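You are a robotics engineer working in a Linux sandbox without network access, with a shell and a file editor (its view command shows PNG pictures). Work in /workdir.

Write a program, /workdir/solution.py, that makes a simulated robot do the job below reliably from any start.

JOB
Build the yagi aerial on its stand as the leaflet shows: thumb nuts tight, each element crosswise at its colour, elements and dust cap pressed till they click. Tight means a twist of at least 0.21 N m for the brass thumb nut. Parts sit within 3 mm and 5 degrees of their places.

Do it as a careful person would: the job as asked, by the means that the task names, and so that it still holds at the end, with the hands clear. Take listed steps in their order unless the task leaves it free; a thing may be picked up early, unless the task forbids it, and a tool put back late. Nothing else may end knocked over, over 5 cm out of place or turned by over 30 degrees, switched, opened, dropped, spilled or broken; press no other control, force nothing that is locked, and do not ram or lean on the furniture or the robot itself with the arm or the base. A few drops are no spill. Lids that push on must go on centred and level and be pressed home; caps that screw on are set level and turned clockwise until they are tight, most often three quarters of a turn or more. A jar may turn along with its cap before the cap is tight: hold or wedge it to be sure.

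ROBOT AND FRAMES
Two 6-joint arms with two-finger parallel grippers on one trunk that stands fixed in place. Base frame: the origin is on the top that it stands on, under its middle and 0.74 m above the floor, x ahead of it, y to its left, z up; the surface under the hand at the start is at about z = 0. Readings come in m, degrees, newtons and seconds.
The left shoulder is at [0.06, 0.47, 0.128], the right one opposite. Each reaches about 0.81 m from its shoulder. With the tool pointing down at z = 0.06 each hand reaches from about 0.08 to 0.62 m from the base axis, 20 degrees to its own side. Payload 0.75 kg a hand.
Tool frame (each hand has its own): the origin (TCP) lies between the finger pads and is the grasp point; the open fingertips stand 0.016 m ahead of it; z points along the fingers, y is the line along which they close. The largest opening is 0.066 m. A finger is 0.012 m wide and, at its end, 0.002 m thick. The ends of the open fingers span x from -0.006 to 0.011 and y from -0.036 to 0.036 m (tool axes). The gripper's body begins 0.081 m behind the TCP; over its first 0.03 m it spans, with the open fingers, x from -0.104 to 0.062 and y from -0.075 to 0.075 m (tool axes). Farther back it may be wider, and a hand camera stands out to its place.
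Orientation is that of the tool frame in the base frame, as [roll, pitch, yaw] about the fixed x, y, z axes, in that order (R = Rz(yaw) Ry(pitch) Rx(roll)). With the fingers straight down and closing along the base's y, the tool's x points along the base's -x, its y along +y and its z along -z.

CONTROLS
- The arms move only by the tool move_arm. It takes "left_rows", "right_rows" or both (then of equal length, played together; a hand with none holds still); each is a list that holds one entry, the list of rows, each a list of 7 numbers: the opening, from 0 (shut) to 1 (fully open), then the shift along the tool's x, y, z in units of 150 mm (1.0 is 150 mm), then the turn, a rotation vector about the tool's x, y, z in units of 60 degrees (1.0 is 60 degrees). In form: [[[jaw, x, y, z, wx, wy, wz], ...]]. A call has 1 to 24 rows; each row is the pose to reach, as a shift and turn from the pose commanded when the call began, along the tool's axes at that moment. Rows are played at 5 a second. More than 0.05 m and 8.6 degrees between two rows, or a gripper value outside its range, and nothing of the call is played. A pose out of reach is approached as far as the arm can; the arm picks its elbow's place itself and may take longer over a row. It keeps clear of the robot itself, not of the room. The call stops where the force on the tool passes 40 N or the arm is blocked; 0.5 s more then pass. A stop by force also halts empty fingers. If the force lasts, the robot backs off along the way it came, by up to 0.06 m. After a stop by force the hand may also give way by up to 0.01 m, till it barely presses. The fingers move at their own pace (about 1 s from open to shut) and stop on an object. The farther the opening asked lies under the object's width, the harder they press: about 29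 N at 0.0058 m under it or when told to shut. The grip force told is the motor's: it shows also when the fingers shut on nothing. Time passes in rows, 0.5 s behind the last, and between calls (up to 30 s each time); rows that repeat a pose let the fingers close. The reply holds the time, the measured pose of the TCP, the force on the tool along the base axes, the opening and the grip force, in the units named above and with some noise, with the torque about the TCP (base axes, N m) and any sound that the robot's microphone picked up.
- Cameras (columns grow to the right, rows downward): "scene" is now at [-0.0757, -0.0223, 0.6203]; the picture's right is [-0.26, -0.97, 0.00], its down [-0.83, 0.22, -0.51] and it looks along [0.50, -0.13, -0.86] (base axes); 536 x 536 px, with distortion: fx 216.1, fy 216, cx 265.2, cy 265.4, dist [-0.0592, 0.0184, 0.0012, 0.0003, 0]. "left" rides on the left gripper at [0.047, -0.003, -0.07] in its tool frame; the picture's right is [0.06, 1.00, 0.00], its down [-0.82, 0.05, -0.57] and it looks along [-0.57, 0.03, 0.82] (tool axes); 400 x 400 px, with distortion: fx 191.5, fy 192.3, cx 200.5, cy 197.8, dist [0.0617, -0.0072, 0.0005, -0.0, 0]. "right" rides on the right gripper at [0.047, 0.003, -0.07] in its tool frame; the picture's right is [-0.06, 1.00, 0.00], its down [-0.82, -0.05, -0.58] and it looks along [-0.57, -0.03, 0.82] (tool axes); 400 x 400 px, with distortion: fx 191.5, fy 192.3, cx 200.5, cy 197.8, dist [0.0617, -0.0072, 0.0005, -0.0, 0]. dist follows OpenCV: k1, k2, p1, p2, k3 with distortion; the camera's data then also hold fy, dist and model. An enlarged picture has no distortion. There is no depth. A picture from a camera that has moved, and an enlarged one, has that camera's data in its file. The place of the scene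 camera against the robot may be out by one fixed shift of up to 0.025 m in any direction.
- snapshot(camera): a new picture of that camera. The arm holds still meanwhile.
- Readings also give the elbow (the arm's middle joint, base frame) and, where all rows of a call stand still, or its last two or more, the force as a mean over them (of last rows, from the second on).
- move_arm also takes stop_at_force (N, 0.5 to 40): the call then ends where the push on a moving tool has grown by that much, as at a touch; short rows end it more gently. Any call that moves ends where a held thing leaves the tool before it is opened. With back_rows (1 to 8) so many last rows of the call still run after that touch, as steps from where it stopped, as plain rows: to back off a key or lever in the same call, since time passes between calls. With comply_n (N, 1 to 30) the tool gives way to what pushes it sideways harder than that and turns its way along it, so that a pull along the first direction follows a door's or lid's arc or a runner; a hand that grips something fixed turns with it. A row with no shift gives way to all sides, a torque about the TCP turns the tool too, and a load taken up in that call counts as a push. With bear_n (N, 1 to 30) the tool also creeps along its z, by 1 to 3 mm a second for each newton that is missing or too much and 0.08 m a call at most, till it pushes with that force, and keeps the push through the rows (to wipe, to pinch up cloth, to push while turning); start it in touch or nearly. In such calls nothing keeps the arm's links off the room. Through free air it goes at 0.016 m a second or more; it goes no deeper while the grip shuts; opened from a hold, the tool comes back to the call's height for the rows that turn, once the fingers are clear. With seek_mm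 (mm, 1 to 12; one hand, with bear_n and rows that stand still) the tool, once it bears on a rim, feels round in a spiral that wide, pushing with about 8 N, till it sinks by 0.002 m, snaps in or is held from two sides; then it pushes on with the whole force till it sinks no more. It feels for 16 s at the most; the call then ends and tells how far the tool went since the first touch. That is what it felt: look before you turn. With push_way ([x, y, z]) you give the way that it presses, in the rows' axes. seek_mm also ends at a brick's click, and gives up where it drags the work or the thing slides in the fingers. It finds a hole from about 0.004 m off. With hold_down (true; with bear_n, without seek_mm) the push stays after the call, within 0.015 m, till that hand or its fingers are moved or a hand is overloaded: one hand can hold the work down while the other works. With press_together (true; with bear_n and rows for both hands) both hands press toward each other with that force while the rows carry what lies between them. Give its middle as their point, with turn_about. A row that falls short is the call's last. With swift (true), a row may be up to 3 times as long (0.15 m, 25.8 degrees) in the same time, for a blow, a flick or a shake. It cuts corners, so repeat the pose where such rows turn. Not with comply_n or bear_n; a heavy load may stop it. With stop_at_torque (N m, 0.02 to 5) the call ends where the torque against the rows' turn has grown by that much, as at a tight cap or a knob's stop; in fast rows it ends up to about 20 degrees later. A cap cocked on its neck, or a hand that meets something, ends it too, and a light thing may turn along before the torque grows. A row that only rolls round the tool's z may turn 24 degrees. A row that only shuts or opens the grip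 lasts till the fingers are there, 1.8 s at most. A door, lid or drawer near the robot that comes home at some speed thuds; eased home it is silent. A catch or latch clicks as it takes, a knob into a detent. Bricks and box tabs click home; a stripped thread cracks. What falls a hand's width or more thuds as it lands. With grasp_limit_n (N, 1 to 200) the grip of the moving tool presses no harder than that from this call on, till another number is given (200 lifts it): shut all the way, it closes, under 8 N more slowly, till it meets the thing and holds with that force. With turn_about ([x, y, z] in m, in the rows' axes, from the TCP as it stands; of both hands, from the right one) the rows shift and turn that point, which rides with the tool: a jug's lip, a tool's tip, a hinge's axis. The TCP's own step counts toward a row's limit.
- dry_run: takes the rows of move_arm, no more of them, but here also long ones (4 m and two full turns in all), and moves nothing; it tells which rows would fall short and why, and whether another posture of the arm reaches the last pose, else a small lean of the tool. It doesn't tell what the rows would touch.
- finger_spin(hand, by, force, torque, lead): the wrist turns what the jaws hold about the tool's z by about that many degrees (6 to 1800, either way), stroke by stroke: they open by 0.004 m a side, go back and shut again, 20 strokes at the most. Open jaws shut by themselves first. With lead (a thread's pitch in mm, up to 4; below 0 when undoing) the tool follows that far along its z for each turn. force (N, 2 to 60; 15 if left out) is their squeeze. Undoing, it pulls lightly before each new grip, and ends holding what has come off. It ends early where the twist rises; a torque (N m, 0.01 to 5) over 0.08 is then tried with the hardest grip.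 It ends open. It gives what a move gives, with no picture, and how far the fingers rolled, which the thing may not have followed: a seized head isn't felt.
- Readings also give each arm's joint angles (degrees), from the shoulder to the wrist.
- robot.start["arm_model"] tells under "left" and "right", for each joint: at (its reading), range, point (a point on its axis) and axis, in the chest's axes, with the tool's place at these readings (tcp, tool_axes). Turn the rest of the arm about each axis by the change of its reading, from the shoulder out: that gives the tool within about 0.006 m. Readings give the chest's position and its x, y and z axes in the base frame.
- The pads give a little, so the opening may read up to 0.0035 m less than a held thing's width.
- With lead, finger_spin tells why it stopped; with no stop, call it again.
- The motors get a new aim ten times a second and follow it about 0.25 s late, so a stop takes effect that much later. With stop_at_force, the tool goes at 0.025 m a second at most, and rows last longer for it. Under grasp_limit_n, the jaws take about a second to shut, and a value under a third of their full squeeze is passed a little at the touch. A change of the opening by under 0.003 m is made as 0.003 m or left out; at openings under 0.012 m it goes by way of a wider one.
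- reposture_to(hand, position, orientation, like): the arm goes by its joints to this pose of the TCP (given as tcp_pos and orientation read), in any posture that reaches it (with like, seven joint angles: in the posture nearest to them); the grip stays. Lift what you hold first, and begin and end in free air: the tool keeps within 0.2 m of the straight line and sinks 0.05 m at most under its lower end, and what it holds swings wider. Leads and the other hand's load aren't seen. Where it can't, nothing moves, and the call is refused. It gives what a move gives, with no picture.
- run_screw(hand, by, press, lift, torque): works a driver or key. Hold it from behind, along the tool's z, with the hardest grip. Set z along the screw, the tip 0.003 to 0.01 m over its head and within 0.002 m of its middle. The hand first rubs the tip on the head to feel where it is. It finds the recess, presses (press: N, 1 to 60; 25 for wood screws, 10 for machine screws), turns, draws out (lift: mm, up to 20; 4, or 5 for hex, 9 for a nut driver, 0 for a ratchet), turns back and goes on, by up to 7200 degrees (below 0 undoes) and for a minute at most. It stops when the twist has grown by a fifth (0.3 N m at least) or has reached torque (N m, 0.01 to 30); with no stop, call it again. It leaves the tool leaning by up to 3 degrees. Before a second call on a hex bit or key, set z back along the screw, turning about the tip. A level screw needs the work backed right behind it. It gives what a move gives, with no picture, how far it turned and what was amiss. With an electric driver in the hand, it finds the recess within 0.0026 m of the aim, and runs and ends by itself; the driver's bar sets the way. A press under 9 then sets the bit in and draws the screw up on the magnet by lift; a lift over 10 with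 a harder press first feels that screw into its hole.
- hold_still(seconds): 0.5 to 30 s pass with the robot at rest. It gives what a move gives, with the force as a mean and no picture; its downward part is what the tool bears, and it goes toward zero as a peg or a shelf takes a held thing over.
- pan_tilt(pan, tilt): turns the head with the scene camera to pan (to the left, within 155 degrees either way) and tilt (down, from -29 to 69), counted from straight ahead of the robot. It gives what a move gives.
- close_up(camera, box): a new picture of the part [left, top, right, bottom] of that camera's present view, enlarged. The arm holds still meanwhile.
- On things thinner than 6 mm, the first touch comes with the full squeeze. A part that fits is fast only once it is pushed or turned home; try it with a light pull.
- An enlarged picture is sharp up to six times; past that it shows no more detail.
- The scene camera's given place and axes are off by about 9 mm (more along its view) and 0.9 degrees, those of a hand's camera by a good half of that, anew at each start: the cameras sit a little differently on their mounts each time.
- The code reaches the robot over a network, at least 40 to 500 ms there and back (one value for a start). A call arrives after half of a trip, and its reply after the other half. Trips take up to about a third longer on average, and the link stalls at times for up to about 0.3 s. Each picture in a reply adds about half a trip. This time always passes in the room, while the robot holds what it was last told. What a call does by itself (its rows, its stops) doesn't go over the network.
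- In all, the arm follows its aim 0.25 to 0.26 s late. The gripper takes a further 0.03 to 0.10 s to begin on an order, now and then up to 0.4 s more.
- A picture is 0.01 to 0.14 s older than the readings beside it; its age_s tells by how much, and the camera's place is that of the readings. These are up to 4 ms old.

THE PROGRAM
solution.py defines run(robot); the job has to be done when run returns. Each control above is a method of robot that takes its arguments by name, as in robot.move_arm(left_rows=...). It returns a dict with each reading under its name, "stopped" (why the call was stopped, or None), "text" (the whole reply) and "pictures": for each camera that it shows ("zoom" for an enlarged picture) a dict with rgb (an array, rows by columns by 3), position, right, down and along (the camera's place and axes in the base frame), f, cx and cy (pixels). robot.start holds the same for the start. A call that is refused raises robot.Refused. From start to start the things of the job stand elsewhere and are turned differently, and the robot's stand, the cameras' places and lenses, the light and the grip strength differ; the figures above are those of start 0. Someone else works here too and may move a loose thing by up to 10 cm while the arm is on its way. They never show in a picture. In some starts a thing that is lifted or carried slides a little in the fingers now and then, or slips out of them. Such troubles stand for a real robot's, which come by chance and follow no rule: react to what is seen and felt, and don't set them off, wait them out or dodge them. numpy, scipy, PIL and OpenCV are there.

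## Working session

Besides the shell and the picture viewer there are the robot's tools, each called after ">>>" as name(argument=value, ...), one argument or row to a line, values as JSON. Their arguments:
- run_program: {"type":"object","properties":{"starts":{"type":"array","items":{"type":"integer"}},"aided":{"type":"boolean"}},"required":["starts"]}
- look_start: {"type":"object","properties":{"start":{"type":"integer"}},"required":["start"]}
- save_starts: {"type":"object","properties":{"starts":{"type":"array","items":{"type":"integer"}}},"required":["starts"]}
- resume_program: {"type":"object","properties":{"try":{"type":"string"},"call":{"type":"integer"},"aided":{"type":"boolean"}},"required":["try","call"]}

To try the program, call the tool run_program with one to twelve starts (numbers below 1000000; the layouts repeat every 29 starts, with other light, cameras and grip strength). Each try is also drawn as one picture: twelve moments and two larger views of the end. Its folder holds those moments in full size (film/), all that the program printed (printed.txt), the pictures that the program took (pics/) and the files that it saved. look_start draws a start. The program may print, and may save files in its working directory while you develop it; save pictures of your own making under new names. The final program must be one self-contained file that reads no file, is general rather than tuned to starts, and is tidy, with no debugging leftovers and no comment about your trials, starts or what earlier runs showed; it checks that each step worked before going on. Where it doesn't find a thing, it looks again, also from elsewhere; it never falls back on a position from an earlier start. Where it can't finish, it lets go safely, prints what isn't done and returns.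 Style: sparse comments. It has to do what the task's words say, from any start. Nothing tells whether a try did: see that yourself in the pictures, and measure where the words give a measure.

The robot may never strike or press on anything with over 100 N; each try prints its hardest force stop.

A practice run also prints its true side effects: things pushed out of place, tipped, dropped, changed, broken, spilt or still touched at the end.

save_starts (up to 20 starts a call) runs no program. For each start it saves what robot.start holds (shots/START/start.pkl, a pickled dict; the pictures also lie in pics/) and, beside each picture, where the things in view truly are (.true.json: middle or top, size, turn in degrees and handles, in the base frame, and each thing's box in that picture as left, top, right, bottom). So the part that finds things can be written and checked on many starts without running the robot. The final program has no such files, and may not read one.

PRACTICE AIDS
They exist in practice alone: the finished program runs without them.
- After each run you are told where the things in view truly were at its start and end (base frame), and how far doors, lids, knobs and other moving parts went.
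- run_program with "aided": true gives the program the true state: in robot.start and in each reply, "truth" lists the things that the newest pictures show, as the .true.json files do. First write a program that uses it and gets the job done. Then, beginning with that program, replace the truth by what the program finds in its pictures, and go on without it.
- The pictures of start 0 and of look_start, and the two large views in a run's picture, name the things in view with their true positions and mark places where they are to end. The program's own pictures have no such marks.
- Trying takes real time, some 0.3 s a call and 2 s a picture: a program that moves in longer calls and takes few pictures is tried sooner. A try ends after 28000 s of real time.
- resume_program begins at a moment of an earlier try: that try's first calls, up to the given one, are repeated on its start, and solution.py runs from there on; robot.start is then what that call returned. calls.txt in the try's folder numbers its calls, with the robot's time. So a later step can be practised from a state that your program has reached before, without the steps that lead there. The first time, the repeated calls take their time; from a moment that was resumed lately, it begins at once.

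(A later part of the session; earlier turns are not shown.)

```bash
cd /workdir && ls && wc -l src/*.py && cat src/a_kin.py src/b_fit.py
```

```text
D.pkl
__pycache__
build.sh
c_parts_old.py
cal.pkl
cal2.pkl
cal3.py
calib_dev.py
common.py
dev.py
ed.py
mont.py
pics
pics.py
runs
shots
snaps.py
solution.py
src
start0
survey.py
t.py
t1.py
t2.py
v
   172 src/a_kin.py
   317 src/b_fit.py
   138 src/c_parts.py
   172 src/d_arm.py
   217 src/e_see.py
   320 src/f_cell.py
   285 src/g_hands.py
   277 src/h_job.py
    43 src/x1.py
    21 src/x2.py
    37 src/x3.py
    14 src/x4.py
     8 src/x5.py
     6 src/x6.py
    17 src/x7.py
     5 src/x8.py
    40 src/xbase.py
    48 src/xdev.py
  2137 total
import copy
import functools
import itertools
import math
import re
import numpy as np
import cv2
from scipy.spatial.transform import Rotation
from scipy.spatial import ConvexHull

RAD = math.pi / 180
EX, EY, EZ = np.eye(3)


def rot(v):
    return cv2.Rodrigues(np.asarray(v, float).reshape(3, 1))[0]


def rotvec(R):
    return Rotation.from_matrix(R).as_rotvec()


def rx(a):
    c, s = math.cos(a), math.sin(a)
    return np.array([[1, 0, 0], [0, c, -s], [0, s, c]])


def ry(a):
    c, s = math.cos(a), math.sin(a)
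    return np.array([[c, 0, s], [0, 1, 0], [-s, 0, c]])


def rz(a):
    c, s = math.cos(a), math.sin(a)
    return np.array([[c, -s, 0], [s, c, 0], [0, 0, 1]])


def frame(p=(0, 0, 0), R=None):
    T = np.eye(4)
    T[:3, 3] = p
    if R is not None:
        T[:3, :3] = R
    return T


def inv(T):
    return frame(-T[:3, :3].T @ T[:3, 3], T[:3, :3].T)


def apply(T, P):
    return np.asarray(P, float) @ T[:3, :3].T + T[:3, 3]


def shifted(T, d):
    return frame(T[:3, 3] + d, T[:3, :3])


def nudged(T, x):
    """T after a shift x[:3] and a turn x[3:] about its own origin, both in outer axes."""
    return frame(T[:3, 3] + x[:3], rot(x[3:6]) @ T[:3, :3])


def between(A, B):
    return np.r_[B[:3, 3] - A[:3, 3], rotvec(B[:3, :3] @ A[:3, :3].T)]


def unit(v):
    return v / (np.linalg.norm(v) + 1e-12)


def wrap(a):
    return (a + math.pi) % (2 * math.pi) - math.pi


def heading(v):
    return math.atan2(v[1], v[0])


def pointing(yaw, lean=0.0):
    """Tool axes, fingers down; the camera looks toward yaw. lean > 0 swings the fingers that way too."""
    return rz(yaw) @ np.diag([-1.0, 1, -1]) @ ry(-lean)


class Chain:
    """Six-joint arm with a spherical wrist, sized from the robot's arm model."""
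    FLANGE = np.array([[0, 0, 1.0], [0, 1, 0], [-1, 0, 0]])
    USED = [0, 1, 3, 4, 5, 6]

    def __init__(self, model, chest):
        pts = np.array(model['point'])
        self.side = 1.0 if model['axis'][0][2] > 0 else -1.0
        self.base = pts[1] + chest
        upper = pts[3] - pts[1]
        self.l1 = np.linalg.norm(upper)
        self.l2 = np.linalg.norm(pts[5] - pts[3])
        self.l3 = np.linalg.norm(np.array(model['tcp']) - pts[5])
        self.crook = math.atan2(0.05955, 0.3)
        self.lo, self.hi = np.array(model['range'])[self.USED].T * RAD

    def links(self, q):
        s = self.side
        R1 = rz(s * q[0])
        R2 = R1 @ ry(q[1] + self.crook)
        elbow = self.base + R2[:, 2] * self.l1
        R3 = R1 @ ry(q[1] + q[2] - math.pi / 2)
        wrist = elbow + R3[:, 0] * self.l2
        R4 = R3 @ rx(s * q[3])
        R5 = R4 @ ry(q[4])
        T = frame(wrist + R5[:, 0] * self.l3, R5 @ rx(s * q[5]) @ self.FLANGE)
        axes = np.array([s * EZ, R1[:, 1], R1[:, 1], s * R3[:, 0], R4[:, 1], s * R5[:, 0]])
        return T, np.array([self.base, self.base, elbow, wrist, wrist, wrist]), axes

    def fk(self, q):
        return self.links(q)[0]

    def jacobian(self, q):
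        T, pts, axes = self.links(q)
        return np.hstack([np.cross(axes, T[:3, 3] - pts), axes]).T

    def refined(self, q, T):
        """Joint angles near q that put the tool at T."""
        scale = np.array([1, 1, 1, 0.2, 0.2, 0.2])
        for _ in range(2):
            J = self.jacobian(q) * scale[:, None]
            q = q + np.linalg.solve(J.T @ J + 1e-4 * np.eye(6), J.T @ (between(self.fk(q), T) * scale))
        return q

    def ik(self, T, margin=0.0):
        """Joint angles with the elbow up and the wrist bent downward, or None."""
        w = T[:3, 3] - T[:3, 2] * self.l3 - self.base
        r, d = math.hypot(w[0], w[1]), np.linalg.norm(w)
        c = (self.l1 ** 2 + self.l2 ** 2 - d * d) / (2 * self.l1 * self.l2)
        if abs(c) > 0.999:
            return None
        inner = math.acos(c)
        upper = math.atan2(r, w[2]) - math.asin(self.l2 * math.sin(inner) / d)
        head = math.atan2(w[1], w[0])
        q1 = upper - self.crook
        q2 = math.pi - inner + self.crook
        M = (rz(head) @ ry(q1 + q2 - math.pi / 2)).T @ T[:3, :3] @ self.FLANGE.T
        q = np.array([self.side * head, q1, q2, self.side * math.atan2(M[1, 0], -M[2, 0]),
                      math.acos(np.clip(M[0, 0], -1, 1)), self.side * math.atan2(M[0, 1], M[0, 2])])
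        return q if self.allows(q, margin) else None

    def allows(self, q, margin):
        return bool(np.all(q > self.lo + margin) and np.all(q < self.hi - margin))

    def weight(self, q):
        """The torque of the arm's weight on each joint."""
        T, pts, axes = self.links(q)
        shoulder, elbow, wrist = pts[1:4]
        places = np.array([shoulder + 0.7 * (elbow - shoulder), elbow + 0.35 * (wrist - elbow), elbow + 0.83 * (wrist - elbow),
                           wrist + 0.05 * T[:3, 2], apply(T, [-0.01, 0, -0.1])])
        carried = np.triu(np.ones((6, 5)), -1) * [0.8, 0.32, 0.41, 0.12, 0.8]
        lever = carried @ places - carried.sum(1)[:, None] * pts
        return 9.81 * (lever[:, 0] * axes[:, 1] - lever[:, 1] * axes[:, 0])

    def steps(self, a, b):
        """Tool poses from the angles a to b, no farther apart than two rows may be."""
        count = 1
        while True:
            poses = [self.fk(a + (b - a) * k / count) for k in range(count + 1)]
            D = np.array([between(*pair) for pair in zip(poses, poses[1:])])
            excess = max(np.linalg.norm(D[:, :3], axis=1).max() / 0.047, np.linalg.norm(D[:, 3:], axis=1).max() / RAD / 8.3)
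            if excess <= 1:
                return poses[1:]
            count = math.ceil(count * excess)


def tool_pose(reply, hand):
    R = Rotation.from_euler('xyz', reply[hand + '_orientation'], degrees=True).as_matrix()
    return frame(reply[hand + '_tcp_pos'], R)


class View:
    """An undistorted picture with the camera's pose in some frame."""

    def __init__(self, pic, pose):
        self.rgb, self.pose = pic['rgb'], pose
        self.f, self.c = float(pic['f']), np.array([pic['cx'], pic['cy']], float)
        self.h, self.w = self.rgb.shape[:2]
        self.soft = cv2.GaussianBlur(self.rgb.astype(np.float32), (0, 0), 0.9)
        self.tensors = {}

    @property
    def eye(self):
        return self.pose[:3, 3]

    def project(self, P):
        Q = (np.asarray(P, float) - self.eye) @ self.pose[:3, :3]
        return self.c + self.f * Q[..., :2] / np.maximum(Q[..., 2:], 1e-3)

    def ray(self, uv):
        n = (np.asarray(uv, float) - self.c) / self.f
        return np.concatenate([n, np.ones_like(n[..., :1])], -1) @ self.pose[:3, :3].T

    def on_level(self, uv, z):
        d = self.ray(uv)
        return self.eye + d * ((z - self.eye[2]) / d[..., 2:])

    def inside(self, uv, rim=2):
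        return (uv[..., 0] > rim) & (uv[..., 1] > rim) & (uv[..., 0] < self.w - 1 - rim) & (uv[..., 1] < self.h - 1 - rim)

    def sample(self, uv, image=None):
        uv = np.asarray(uv, np.float32)
        flat = uv.reshape(len(uv), -1, 2)
        image = self.soft if image is None else image
        got = cv2.remap(image, flat[..., 0], flat[..., 1], cv2.INTER_LINEAR, borderMode=cv2.BORDER_REPLICATE)
        return got.reshape(uv.shape[:-1] + image.shape[2:])

    def tensor(self, stride):
        if stride not in self.tensors:
            soft = cv2.GaussianBlur(self.soft, (0, 0), 0.8 * stride)
            gx, gy = cv2.Sobel(soft, -1, 1, 0), cv2.Sobel(soft, -1, 0, 1)
            t = np.dstack([(gx * gx).sum(2), (gx * gy).sum(2), (gy * gy).sum(2)])
            self.tensors[stride] = np.pad(t / (t[..., :1] + t[..., 2:] + (40.0 / stride) ** 2), ((150, 150), (150, 150), (0, 0)))
        return self.tensors[stride]

    def pixels(self, length, P):
        return length * self.f / max((P - self.eye) @ self.pose[:3, 2], 0.02)

    def shadow(self, solids, grow=0):
        """The pixels that these solids cover."""
        mask = np.zeros((self.h, self.w), np.uint8)
        for solid in solids:
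            depth = (solid.corners - self.eye) @ self.pose[:3, 2] - 0.005
            front, back, a, b = solid.corners[depth > 0], solid.corners[depth <= 0], depth[depth > 0], depth[depth <= 0]
            cuts = front[:, None] + (back[None] - front[:, None]) * (a[:, None] / (a[:, None] - b[None]))[..., None]
            if len(front):
                uv = self.project(np.vstack([front, cuts.reshape(-1, 3)]))
                cv2.fillConvexPoly(mask, cv2.convexHull(np.clip(uv, -30000, 30000).round().astype(np.int32)), 1)
        return cv2.dilate(mask, np.ones((2 * grow + 1,) * 2)) > 0

    def paint(self):
        """A mask for each colour on the bench."""
        hue, sat, value = cv2.split(cv2.cvtColor(self.soft / 255, cv2.COLOR_RGB2HSV))
        mat = (hue > 85) & (hue < 165) & (sat > 0.14) & (sat < 0.5) & (value > 0.15)
        value = value / (np.median(value[mat]) if mat.mean() > 0.05 else 0.45)
        least = self.soft.min(2)
        ridge = cv2.morphologyEx(least, cv2.MORPH_TOPHAT, np.ones((7, 7))) / (least + 30)
        masks = dict(mat=mat, red=((hue < 11) | (hue > 340)) & (sat > 0.45) & (value > 0.4),
                     orange=(hue >= 11) & (hue < 29) & (sat > 0.53) & (value > 0.5),
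                     yellow=(hue > 36) & (hue < 66) & (sat > np.where(value > 1.3, 0.55, 0.66)) & (value > 0.3),
                     blue=(hue > 205) & (hue < 240) & (sat > 0.45) & (value > 0.5),
                     wood=(hue > 22) & (hue < 44) & (sat > 0.25) & (sat < 0.6) & (value > 0.5),
                     white=(sat < 0.2) & (value > 1.25), dark=(sat < 0.33) & (value < 0.95) & ~mat,
                     black=(sat < 0.33) & (value < 0.72) & ~mat, wire=np.clip(ridge * 5 - 0.25, 0, 1) * (sat < 0.3))
        masks['yellow'] = masks['yellow'] | (hue > 42) & (hue < 66) & (sat > 0.25) & (value > 1.6)
        masks['dipole'] = masks['white'] | (hue > 30) & (hue < 70) & (sat > 0.5)
        return {name: mask.astype(np.float32) for name, mask in masks.items()}


def camera_pose(pic):
    U, _, V = np.linalg.svd(np.c_[pic['right'], pic['down'], pic['along']])
    return frame(pic['position'], U @ V)


class Solid:
    """A convex body."""

    def __init__(self, corners):
        self.corners = np.asarray(corners, float)
        self.planes = np.unique(ConvexHull(self.corners).equations.round(7), axis=0)

    def moved(self, T):
        s = copy.copy(self)
        s.corners = apply(T, self.corners)
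        n = self.planes[:, :3] @ T[:3, :3].T
        s.planes = np.c_[n, self.planes[:, 3] - n @ T[:3, 3]]
        return s

    def distance(self, P):
        return (P @ self.planes[:, :3].T + self.planes[:, 3]).max(-1)

    def hides(self, eye, P, grow=-0.0003):
        a = self.planes[:, :3] @ eye + self.planes[:, 3] - grow
        b = P @ self.planes[:, :3].T + self.planes[:, 3] - grow
        t = a / np.where(np.abs(a - b) < 1e-12, 1e-12, a - b)
        enter = np.where((a > 0) & (b <= 0), t, 0).max(1)
        leave = np.where((a <= 0) & (b > 0), t, 1).min(1)
        return (enter < leave) & ~((a > 0) & (b > 0)).any(1)


def block(lo, hi):
    return Solid([[x, y, z] for x in (lo[0], hi[0]) for y in (lo[1], hi[1]) for z in (lo[2], hi[2])])


def across(axis):
    u = unit(np.cross(axis, EX if abs(axis[0]) < 0.9 else EY))
    return u, np.cross(axis, u)


class Shape:
    """Edge samples and convex bodies of a rigid part, in its own frame."""

    def __init__(self, step):
        self.step, self.rows, self.solids, self.table = step, [], [], None

    def edge(self, a, b, n1, n2, r=0.0, side=0, weight=1.0, count=None, dark=(0, 0, 0)):
        a, b = np.array(a, float), np.array(b, float)
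        count = count or max(2, round(np.linalg.norm(b - a) / self.step))
        for t in (np.arange(count) + 0.75) / (count + 0.5):
            self.rows.append([*(a + t * (b - a)), *unit(b - a), *n1, *n2, *dark, r, side, weight])

    def box(self, lo, hi, r=0.0, top=True, bottom=True, weight=1.0):
        self.solids.append(block(lo, hi))
        ends = np.array([np.add(lo, r), np.subtract(hi, r)])
        axes = np.eye(3)
        for k in range(3):
            i, j = (k + 1) % 3, (k + 2) % 3
            for si in (0, 1):
                for sj in (0, 1):
                    level = si if i == 2 else sj if j == 2 else None
                    if (level == 1 and not top) or (level == 0 and not bottom):
                        continue
                    a, b = ends[0].copy(), ends[1].copy()
                    a[i] = b[i] = ends[si, i]
                    a[j] = b[j] = ends[sj, j]
                    self.edge(a, b, axes[i] * (2 * si - 1), axes[j] * (2 * sj - 1), r, weight=weight)

    def ring(self, centre, axis, radius, lean=0.0, count=16, weight=1.0, dark=False):
        """The rim of a face that looks along axis; lean is the slope of the wall beside it (radius < 0: a hole)."""
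        u, v = across(axis)
        for a in np.arange(count) * 2 * math.pi / count:
            out = u * math.cos(a) + v * math.sin(a)
            wall = unit(out * np.sign(radius) + lean * np.asarray(axis))
            self.rows.append([*(centre + out * abs(radius)), *np.cross(axis, out), *axis, *wall, *(-out * dark), 0, 0, weight])

    def rod(self, a, b, r, ends=(True, True), count=8, weight=1.0):
        a, b = np.array(a, float), np.array(b, float)
        axis = unit(b - a)
        for side in (-1, 1):
            self.edge(a, b, axis, axis, r, side, weight)
        for p, n, shown in ((a, -axis, ends[0]), (b, axis, ends[1])):
            if shown:
                self.ring(p, n, r, count=count, weight=weight)
        u, v = across(axis)
        rim = [r * (u * math.cos(t) + v * math.sin(t)) for t in np.arange(10) * math.pi / 5]
        self.solids.append(Solid([p + d for p in (a, b) for d in rim]))

    def points(self):
        """Points along the edges of the solids, for tests of clearance."""
        P = np.vstack([np.array(self.rows).reshape(-1, 18)[:, :3]] + [solid.corners for solid in self.solids])
        return P[np.unique(np.floor(P / 0.002), axis=0, return_index=True)[1]]

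    def seen(self, eye):
        """Points, tangents, outward normals (zero off the outline) and weights of the edges seen from eye."""
        if self.table is None:
            self.table = np.array(self.rows)
        P, tangent, n1, n2 = (self.table[:, k:k + 3] for k in (0, 3, 6, 9))
        r, side, weight = self.table[:, 15:].T
        v = eye - P
        v /= np.linalg.norm(v, axis=1)[:, None]
        f1, f2 = (n1 * v).sum(1), (n2 * v).sum(1)
        outline = ((f1 > 0.1) != (f2 > 0.1)) | (side != 0)
        out = np.cross(tangent, v)
        facing = np.linalg.norm(out, axis=1)
        out /= facing[:, None] + 1e-9
        mid = n1 + n2
        mid /= np.linalg.norm(mid, axis=1)[:, None] + 1e-9
        out *= np.where(side != 0, side, np.sign((out * mid).sum(1)))[:, None]
        P = P + r[:, None] * np.where(outline[:, None], out, mid)
        keep = np.flatnonzero(((f1 > 0.1) | (f2 > 0.1) | (side != 0)) & (facing > 0.25))
        for solid in self.solids:
            keep = keep[~solid.hides(eye, P[keep], -0.0005)]
        return P[keep], tangent[keep], (out * outline[:, None])[keep], weight[keep], keep


class Trace:
    """The edges of a shape as one view should show them."""

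    def __init__(self, view, shape, T, covers=()):
        P, tangent, out, weight, index = shape.seen(apply(inv(T), view.eye))
        W = apply(T, P)
        keep = np.flatnonzero(view.inside(view.project(W)) & ((W - view.eye) @ view.pose[:3, 2] > 0.015))
        for solid in covers:
            keep = keep[~solid.hides(view.eye, W[keep], 0.0008)]
        self.view, self.P, self.weight, self.index = view, P[keep], weight[keep], index[keep]
        W, out = W[keep], out[keep] @ T[:3, :3].T
        self.uv = view.project(W)
        d = view.project(W + 1e-4 * tangent[keep] @ T[:3, :3].T) - self.uv
        self.along = d / (np.linalg.norm(d, axis=1)[:, None] + 1e-12)
        self.normal = self.along[:, ::-1] * [1, -1]
        self.outline = out.any(1)
        flip = ((view.project(W + 1e-4 * out) - self.uv) * self.normal).sum(1) < 0
        self.normal[flip] *= -1
        dark = shape.table[self.index, 12:15] @ T[:3, :3].T
        self.dark = np.sign(((view.project(W + 1e-4 * dark) - self.uv) * self.normal).sum(1)) * dark.any(1)

    def search(self, reach, paint=None):
        """Keeps the three strongest steps of colour across each edge."""
        s = np.arange(-reach - 2, reach + 3.0)
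        line = self.uv[:, None] + s[None, :, None] * self.normal[:, None]
        profile = sum(self.view.sample(line + k * self.along[:, None]) for k in (-1.5, 0, 1.5)) / 3
        step = np.linalg.norm(profile[:, 2:] - profile[:, :-2], axis=2)
        a, b, c = step[:, :-2], step[:, 1:-1], step[:, 2:]
        power = np.where((b > a) & (b >= c) & (b > 3), b / (b + 14), 0)
        power *= (0.3 + 0.7 * b / (b.max(1, keepdims=True) + 1e-6))
        if self.dark.any():
            grey = np.log(profile.mean(2) + 12)
            fall = (grey[:, :-4] - grey[:, 4:]) * self.dark[:, None]
            power *= np.where(self.dark[:, None] != 0, np.clip(fall / (fall.max(1, keepdims=True) + 0.1), 0, 1) ** 2 * 1.2, 1)
        if paint is not None:
            drop = self.view.sample(line - 2.5 * self.normal[:, None], paint) - self.view.sample(line + 2.5 * self.normal[:, None], paint)
            power *= np.where(self.outline[:, None], 1 + 0.9 * drop[:, 2:-2], 1)
        place = s[2:-2] + 0.5 * (a - c) / np.minimum(a - 2 * b + c, -1e-6)
        best = np.argsort(-power, axis=1)[:, :3]
        self.power = np.take_along_axis(power, best, 1)
        self.found = np.where(self.power > 0, np.take_along_axis(place, best, 1), 0) + (self.uv * self.normal).sum(1)[:, None]

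    def misses(self, T, spread):
        """Weighted distances (px) to the matched steps, and their slope with the pose."""
        view, W = self.view, apply(T, self.P)
        Q = (W - view.eye) @ view.pose[:3, :3]
        n = Q[:, :2] / Q[:, 2:]
        d = self.found - ((view.c + view.f * n) * self.normal).sum(1)[:, None]
        w = self.power * np.exp(-0.5 * (d / spread) ** 2)
        total = w.sum(1)
        miss = (w * d).sum(1) / (total + 1e-9)
        g = (np.c_[self.normal, -(n * self.normal).sum(1)] * (view.f / Q[:, 2:])) @ view.pose[:3, :3].T
        return miss, total / (total + 0.15) * self.weight, np.c_[g, np.cross(W - T[:3, 3], g)]


class Fit:
    def __init__(self, T, info, score, count):
        self.T, self.info, self.score, self.count = T, info, score, count


def doubt(shift, turn, R=None):
    """Information matrix of a pose known to shift (m) and turn (degrees), along the axes R."""
    info = np.diag(np.r_[np.broadcast_to(shift, 3), np.broadcast_to(turn, 3) * RAD] ** -2.0)
    if R is not None:
        B = np.kron(np.eye(2), R)
        info = B @ info @ B.T
    return info


def about(info, origin, point):
    """The same information, for turns about another point."""
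    A = np.eye(6)
    A[:3, 3:] = np.cross(np.eye(3), point - origin)
    return A.T @ info @ A


def fit_shape(views, shape, T, prior, covers=(), reaches=(12, 7, 4), paint=None, anchor=None):
    """Moves the shape until its edges lie on those of the pictures."""
    anchor = T if anchor is None else anchor
    for reach in reaches:
        traces = [t for t in (Trace(v, shape, T, covers) for v in views) if len(t.P) > 3]
        if not traces:
            return Fit(T, np.zeros((6, 6)), 0.0, 0)
        for t in traces:
            t.search(reach, paint)
        for spread in (0.55 * reach, 0.4 * reach, 0.3 * reach, 0.25 * reach):
            miss, w, J = (np.concatenate(x) for x in zip(*(t.misses(T, spread) for t in traces)))
            scaled = w / (4 * max(spread, 1.0) ** 2)
            info = (J * scaled[:, None]).T @ J
            T = nudged(T, np.linalg.solve(info + prior, J.T @ (scaled * miss) + prior @ between(T, anchor)))
    return Fit(T, info, w.sum() / sum(t.weight.sum() for t in traces), len(w))


def slide(view, shape, T, reach, covers=(), stride=2):
    """Shifts the shape across the view to where most of its edges meet steps of colour."""
    t = Trace(view, shape, T, covers)
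    if len(t.P) < 8:
        return T, 0.0
    pick = np.linspace(0, len(t.P) - 1, min(len(t.P), 200)).astype(int)
    reach = int(min(max(reach, stride), 148)) // stride * stride
    tensor, votes = view.tensor(stride), 0
    for (u, v), (a, b), w in zip(t.uv[pick].round().astype(int) + 150 - reach, t.normal[pick], t.weight[pick]):
        patch = tensor[v:v + 2 * reach + 1:stride, u:u + 2 * reach + 1:stride]
        votes = votes + patch @ np.array([w * (a * a - 0.3), 2 * w * a * b, w * (b * b - 0.3)], np.float32)
    v, u = np.unravel_index(np.argmax(votes), votes.shape)
    depth = np.median((apply(T, t.P) - view.eye) @ view.pose[:3, 2])
    step = (np.array([u, v]) * stride - reach) * depth / view.f
    return shifted(T, view.pose[:3, :2] @ step), votes[v, u] / t.weight[pick].sum()


def best_fit(view, shape, guesses, reach, prior, covers=(), keep=3, reaches=(10, 6, 4), paint=None):
    """Slides each guess by up to reach (px) and fits the most promising ones."""
    slid = sorted((slide(view, shape, T, reach, covers, 3 if reach > 40 else 2 if reach > 9 else 1) for T in guesses), key=lambda s: -s[1])
    return max((fit_shape([view], shape, T, prior, covers, reaches, paint) for T, _ in slid[:keep]), key=lambda fit: fit.score)


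def prism(centre, radius, low, high, sides=12):
    angles = (np.arange(sides) + 0.5) * 2 * math.pi / sides
    return Solid([[centre[0] + radius * math.cos(a), centre[1] + radius * math.sin(a), z] for a in angles for z in (low, high)])
```

```bash
cd /workdir && cat src/c_parts.py src/d_arm.py
```

```text
MM = 0.001
STUDS = (0.0, 0.055)
SOCKETS = 0.1 + 0.03 * np.arange(13)
ORDER = ['black', 'white'] + ['red'] * 3 + ['yellow'] * 4 + ['blue'] * 4
SEAT = 0.06
PEG = 0.012


def mm(*values):
    return np.array(values, float) * MM


def pegged(thick, wide, high, round_=0.6, peg=12.0):
    """A body on a square peg. Origin under the body, z toward the head, y along the rod."""
    s = Shape(1.3 * MM)
    s.box(mm(-thick / 2, -wide / 2, 0), mm(thick / 2, wide / 2, high), round_ * MM)
    s.box(mm(-4, -4, 1.1 - peg), mm(4, 4, 0), top=False, bottom=False)
    for k in range(4):
        n, u = rz(k * math.pi / 2)[:, :2].T
        slope, neck, tip = unit(n - EZ), mm(0, 0, 1.1 - peg), mm(0, 0, -peg)
        s.edge((n - u) * 4 * MM + neck, (n + u) * 4 * MM + neck, n, slope, count=4)
        s.edge((n - u) * 2.9 * MM + tip, (n + u) * 2.9 * MM + tip, -EZ, slope, count=4)
    return s


def element_shape(span, wide=18, high=21, level=5, peg=12, r=1.5):
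    s = pegged(12, wide, high, 1.4, peg)
    for side in (-1, 1):
        s.rod(mm(0, side * wide / 2, level), mm(0, side * span / 2, level), r * MM, (False, True), count=16, weight=0.6)
    return s


def dipole_shape(wide=23.9, high=20.9, level=9.2, bend=4.5, span=58.4, r=0.65, plug=4.95, top=30.0, peg=12.2):
    s = pegged(16, wide, high, 1.0, peg)
    s.rod(mm(0, 0, high), mm(0, 0, top), plug * MM, (False, True), count=16)
    for side in (-1, 1):
        arc = [mm(0, side * (span / 2 - bend + bend * math.sin(a)), level + bend * math.cos(a)) for a in np.linspace(0, math.pi, 5)]
        wire = [mm(0, side * wide / 2, level + bend), *arc, mm(0, side * wide / 2, level - bend)]
        for a, b in zip(wire, wire[1:]):
            s.rod(a, b, r * MM, (False, False), weight=0.5)
    return s


def nut_shape(r=15.0, high=15.0, hole=4.35, low=5.4, knurl=15.0, collar=9.0):
    """Origin in the middle of the underside."""
    s = Shape(1.5 * MM)
    s.rod(mm(0, 0, low), mm(0, 0, high), r * MM, (False, True), count=56)
    s.ring(mm(0, 0, low), -EZ, knurl * MM, count=56, weight=0.3)
    s.ring(mm(0, 0, high), EZ, -hole * MM, count=24, dark=True)
    s.rod(mm(0, 0, 0), mm(0, 0, low), collar * MM, (True, False), count=24, weight=0.3)
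    return s


def cap_shape(r=8.0, high=14.0, bevel=0.8):
    s = Shape(1.0 * MM)
    s.rod(mm(0, 0, 0), mm(0, 0, high - bevel), r * MM, count=40)
    s.ring(mm(0, 0, high), EZ, (r - bevel) * MM, lean=1.0, count=32, weight=0.6)
    s.solids.append(Solid(s.solids.pop().corners * [1, 1, high / (high - bevel)]))
    return s


def boom_shape(end=17.0, hole=4.2, deep=1.4, bore=4.4, sunk=1.2, mark=10.0, inner=6.0, skirt=12.0, first=100.0, second=55.0):
    """Origin on the top face at the outer stud hole, x toward the far end."""
    s = Shape(5 * MM)
    s.box(mm(-end, -11, -20), mm(490 - end, 11, 0), 0.5 * MM)
    s.solids = [block(mm(-end, -11, -20), mm(490 - end, 11, -1.6))]
    for x in (0, second):
        s.ring(mm(x, 0, -sunk), EZ, -bore * MM, count=20, dark=True)
    for k in range(13):
        c = mm(first + 30 * k, 0, 0)
        for j in range(4):
            n, u = rz(j * math.pi / 2)[:, :2].T
            a, b = (c + ((n + e * u) * hole - EZ * deep) * MM for e in (-1, 1))
            s.edge(a, b, unit(EZ - n), -n, count=4, dark=-n)
        w = 0.3 if ORDER[k] == 'white' else 1.0
        for side in (-1, 1):
            s.edge(c + mm(-mark, side * inner, 0), c + mm(mark, side * inner, 0), EZ, EZ, count=4, weight=w / 2)
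            for e in (-mark, mark):
                s.edge(c + mm(e, side * inner, 0), c + mm(e, side * 11, 0), EZ, EZ, count=2, weight=w)
                s.edge(c + mm(e, side * 11, 0), c + mm(e, side * 11, -skirt), side * EY, side * EY, count=3, weight=w)
    return s


def stand_shape(wide=34.5, near=-26.3, far=483.0, thick=8.2, b0=-18.4, b1=75.8, bw=17.6, r0=379.2, r1=408.3, stud=72.3, sr=3.5,
                bolt1=108.4, bolt2=453.8, bolty=24.15, second=55.0):
    """Origin on the bench under the outer stud, x toward the rest block."""
    s = Shape(5 * MM)
    s.box(mm(near, -wide, 0), mm(far, wide, thick), MM)
    s.box(mm(b0, -bw, thick), mm(b1, bw, 40), MM)
    s.box(mm(r0, -bw, thick), mm(r1, bw, 40), MM)
    s.step = 2.5 * MM
    for x in (0, second):
        s.rod(mm(x, 0, 40), mm(x, 0, stud), sr * MM, count=12, weight=1.5)
    for x in (bolt1, bolt2):
        for y in (-bolty, bolty):
            s.ring(mm(x, y, 12), EZ, 4.6 * MM, count=12)
            s.solids.append(block(mm(x - 4.5, y - 4.5, thick), mm(x + 4.5, y + 4.5, 11.5)))
    return s


def box_shape(length, width, height):
    s = Shape(5 * MM)
    s.box([-length / 2, -width / 2, 0], [length / 2, width / 2, height], MM)
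    return s


def finger_shape(width):
    """Outline of the fingertips as the hand's camera sees it."""
    s = Shape(1.0 * MM)
    for side in (-1, 1):
        def at(x, y, z):
            return (mm(x, y, z) + EY * width / 2) * [1, side, 1]
        near, far, outer = at(8.2, 0.3, 16), at(-1.8, 0.3, 16), at(8.2, 2.3, 16)
        s.edge(near, far, -side * EY, -side * EY, count=10, dark=side * EY)
        s.edge(far, far + 0.35 * (at(-25.6, 6.9, -54) - far), -side * EY, -side * EY, count=20, dark=side * EY)
        s.edge(outer, outer + 0.35 * (at(20.2, 25.9, -40) - outer), EX, EX, count=20, dark=-side * EY)
    return s


def finger_solids(width):
    """The two fingers at this opening, in the tool frame."""
    hull = mm([8.2, 0, 16], [-1.8, 0, 16], [8.2, 2.3, 16], [-1.8, 2.3, 16], [20, 4, -40], [20, 27, -40],
              [-27, 6, -56], [-21, 33, -56], [24, 4, -56], [24, 33, -56])
    return [Solid((hull + EY * width / 2) * [1, side, 1]) for side in (-1, 1)]


def joined(*placed):
    s = Shape(0)
    for shape, T in placed:
        t = np.array(shape.rows)
        t[:, :3] = apply(T, t[:, :3])
        for k in (3, 6, 9, 12):
            t[:, k:k + 3] = t[:, k:k + 3] @ T[:3, :3].T
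        s.rows += t.tolist()
        s.solids += [x.moved(T) for x in shape.solids]
    return s


WIDEST = 0.066
LEAD = np.array([[-0.15, -1.9, -0.7, 0, 0, 0], [0.15, -0.1, 0, 0, 0, 0]]) * RAD
STIFFNESS = np.array([43, 265, 227, 10, 37, 10])


class Trouble(Exception):
    """A step did not work out."""


class Arm:
    """One arm: its readings, its errors as far as they are known, and moves that allow for joint friction."""

    def __init__(self, robot, hand):
        self.robot, self.hand = robot, hand
        self.chain = Chain(robot.start['arm_model'][hand], np.array(robot.start['chest position']))
        self.lens = robot.start['pictures'][hand]
        self.nominal_eye = inv(tool_pose(robot.start, hand)) @ camera_pose(self.lens)
        self.errors = np.zeros(18)
        self.lead, self.way = LEAD.copy(), np.zeros(6, int)
        self.synced = self.clicked = False
        self.jaw, self.load, self.hold = 1.0, None, None
        self.note(robot.start)
        self.aim, self.order = self.q.copy(), self.chain.fk(self.q)

    def angles(self, T):
        q = self.chain.ik(T)
        return self.chain.refined(self.q, T) if q is None or abs(q - self.q).max() > 0.02 else q

    def note(self, reply):
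        self.reply = reply
        self.clicked |= bool(re.search('heard.*(snap|click)', reply.get('text', '')))
        self.q = np.array(reply[self.hand + '_joint angles'])[Chain.USED] * RAD
        self.q = self.angles(tool_pose(reply, self.hand))
        self.width = reply[self.hand + '_gripper_width']
        return reply

    def bent(self, q, errors=None):
        e = self.errors if errors is None else errors
        return e[:6] + e[6:12] * self.chain.weight(q)

    def pose(self, q=None, errors=None):
        q = self.q if q is None else q
        return self.chain.fk(q + self.bent(q, errors))

    def mount(self, errors=None):
        return nudged(self.nominal_eye, (self.errors if errors is None else errors)[12:])

    def slope(self, q):
        """How the camera's pose changes with each of the errors."""
        T, pts, axes = self.chain.links(q + self.bent(q))
        J = np.hstack([np.cross(axes, apply(T, self.mount()[:3, 3]) - pts), axes]).T
        return np.hstack([J, J * self.chain.weight(q), np.kron(np.eye(2), T[:3, :3])])

    def solve(self, T, margin=4 * RAD):
        """The readings at which the tool is truly at T, or None."""
        q = self.chain.ik(T)
        if q is None:
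            return None
        q = q - self.bent(q - self.bent(q))
        return q if self.chain.allows(q, margin) else None

    def sync(self):
        """Makes the commanded pose known again, by commanding the present one."""
        T = self.chain.fk(self.q)
        self.note(self.robot.reposture_to(hand=self.hand, position=list(T[:3, 3]), like=self.reply[self.hand + '_joint angles'],
                                          orientation=list(Rotation.from_matrix(T[:3, :3]).as_euler('xyz', degrees=True))))
        self.aim, self.order, self.lead, self.synced = self.angles(T), T, LEAD.copy(), True

    def send(self, aims, **options):
        """Plays joint aims as rows; returns why it stopped, if it did."""
        poses, last = [], self.aim
        for aim in aims:
            poses += self.chain.steps(last, aim)
            last = aim
        for k in range(0, len(poses), 24):
            back = inv(self.order)
            rows = [[self.jaw, *(D[:3, 3] / 0.15), *(rotvec(D[:3, :3]) / RAD / 60)] for D in (back @ T for T in poses[k:k + 24])]
            self.note(self.robot.move_arm(**{self.hand + '_rows': [np.array(rows).tolist()]}, **options))
            if self.reply['stopped']:
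                self.forget()
                return self.reply['stopped']
            self.order = poses[k:k + 24][-1]
        self.aim = np.array(last)
        return None

    def forget(self):
        self.aim, self.order, self.synced = self.q.copy(), tool_pose(self.reply, self.hand), False

    def follow(self, path, learn=True, **options):
        """Goes along a path of readings; each joint is led by what it lagged when it last went that way."""
        before, aims, joints = self.q, [], np.arange(6)
        aim, at, way = self.aim, self.q, self.way
        for q in path:
            moving = (abs(q - at) > 0.04 * RAD) | (joints > 2)
            way = np.where(moving, (q > at) & (joints < 3), way)
            aim, at = np.where(moving, q + self.lead[way, joints], aim), np.where(moving, q, at)
            aims.append(aim)
        stop = self.send(aims + [aim], **options)
        self.way = way
        if learn and not stop:
            miss = path[-1] - self.q
            sure = (abs(self.q - before) > 0.05 * RAD) | (miss * (2 * way - 1) > 0) | (joints > 2)
            change = np.clip(aim - self.q - self.lead[way, joints], -0.6 * RAD, 0.6 * RAD)
            self.lead[way, joints] += sure * change * [0.4, 0.6, 0.5, 0.3, 0.3, 0.3]
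            self.lead[1 - way, joints] += sure * change * [0.25, 0.1, 0.3, 0, 0, 0]
        return stop

    def grip(self, width, **options):
        self.jaw = float(np.clip(width / WIDEST, 0, 1))
        self.send([self.aim], **options)
        return self.width

    def roll(self, angle, pace=23 * RAD, **options):
        """Turns the last joint alone, clockwise as seen along the fingers; returns why it stopped, if it did."""
        for turns in np.array_split(np.full(math.ceil(abs(angle) / pace), 1.0), math.ceil(abs(angle) / pace / 24)):
            turns = np.cumsum(turns) * angle / math.ceil(abs(angle) / pace)
            rows = [[self.jaw, 0, 0, 0, 0, 0, turn / RAD / 60] for turn in turns.tolist()]
            self.note(self.robot.move_arm(**{self.hand + '_rows': [rows]}, **options))
            if self.reply['stopped']:
                self.forget()
                return self.reply['stopped']
            self.order = self.order @ frame(R=rz(turns[-1]))
            self.aim[5] += turns[-1] * self.chain.side
        return None

    def line(self, T, step=0.01):
        """Readings along the straight way to T, or None."""
        start = self.pose()
        x = between(start, T)
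        count = max(1, math.ceil(np.linalg.norm(x[:3]) / step), math.ceil(np.linalg.norm(x[3:]) / (step * 8)))
        path = [self.solve(nudged(start, x * k / count), RAD) for k in range(1, count + 1)]
        if any(q is None for q in path) or abs(np.diff([self.q] + path, axis=0)).max() > 1:
            return None
        return path

    def move(self, T, step=0.01, **options):
        path = self.line(T, step)
        if path is None:
            raise Trouble('a pose is out of reach')
        return self.follow(path, **options)

    def settle(self, T, within=0.0007, point=(0, 0, 0), tries=5):
        """Corrects the tool's pose until this point of it is near where T has it; height counts half."""
        for left in range(tries, -1, -1):
            miss = np.linalg.norm((apply(self.pose(), point) - apply(T, point)) * [1, 1, 0.5])
            if miss < within or not left:
                return miss
            self.move(T, 0.02)

    def bear(self, T, force, point):
        """Aims beyond T so far that this point of the tool presses straight down with about that force."""
        q = self.solve(T, 0)
        if q is None:
            raise Trouble('a pose is out of reach')
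        strain = self.chain.jacobian(q).T @ np.r_[-EZ, np.cross(T[:3, :3] @ point, -EZ)] * force / STIFFNESS
        return self.follow([self.q + (q + strain - self.q) * t for t in (0.4, 0.6, 0.8, 1, 1)], False)

    def look(self, place, span, held=False):
        """An enlarged view of span (m) round a place; with held, in the tool's frame."""
        lens = self.lens
        p = apply(inv(self.mount() if held else self.pose() @ self.mount()), place)
        depth, side = max(p[2], 0.03), len(lens['rgb'])
        size = int(np.clip(span * lens['f'] / depth, side / 6, side))
        corner = np.clip([lens['cx'], lens['cy']] + lens['f'] * p[:2] / depth - size / 2, 0, side - size).astype(int).tolist()
        pic = self.robot.close_up(camera=self.hand, box=corner + [c + size for c in corner])['pictures']['zoom']
        self.q = self.angles(camera_pose(pic) @ inv(self.nominal_eye))
        return View(pic, self.mount() if held else self.pose() @ self.mount())

    def fingers(self, held=False):
        return [s if held else s.moved(self.pose()) for s in finger_solids(self.width)]
```

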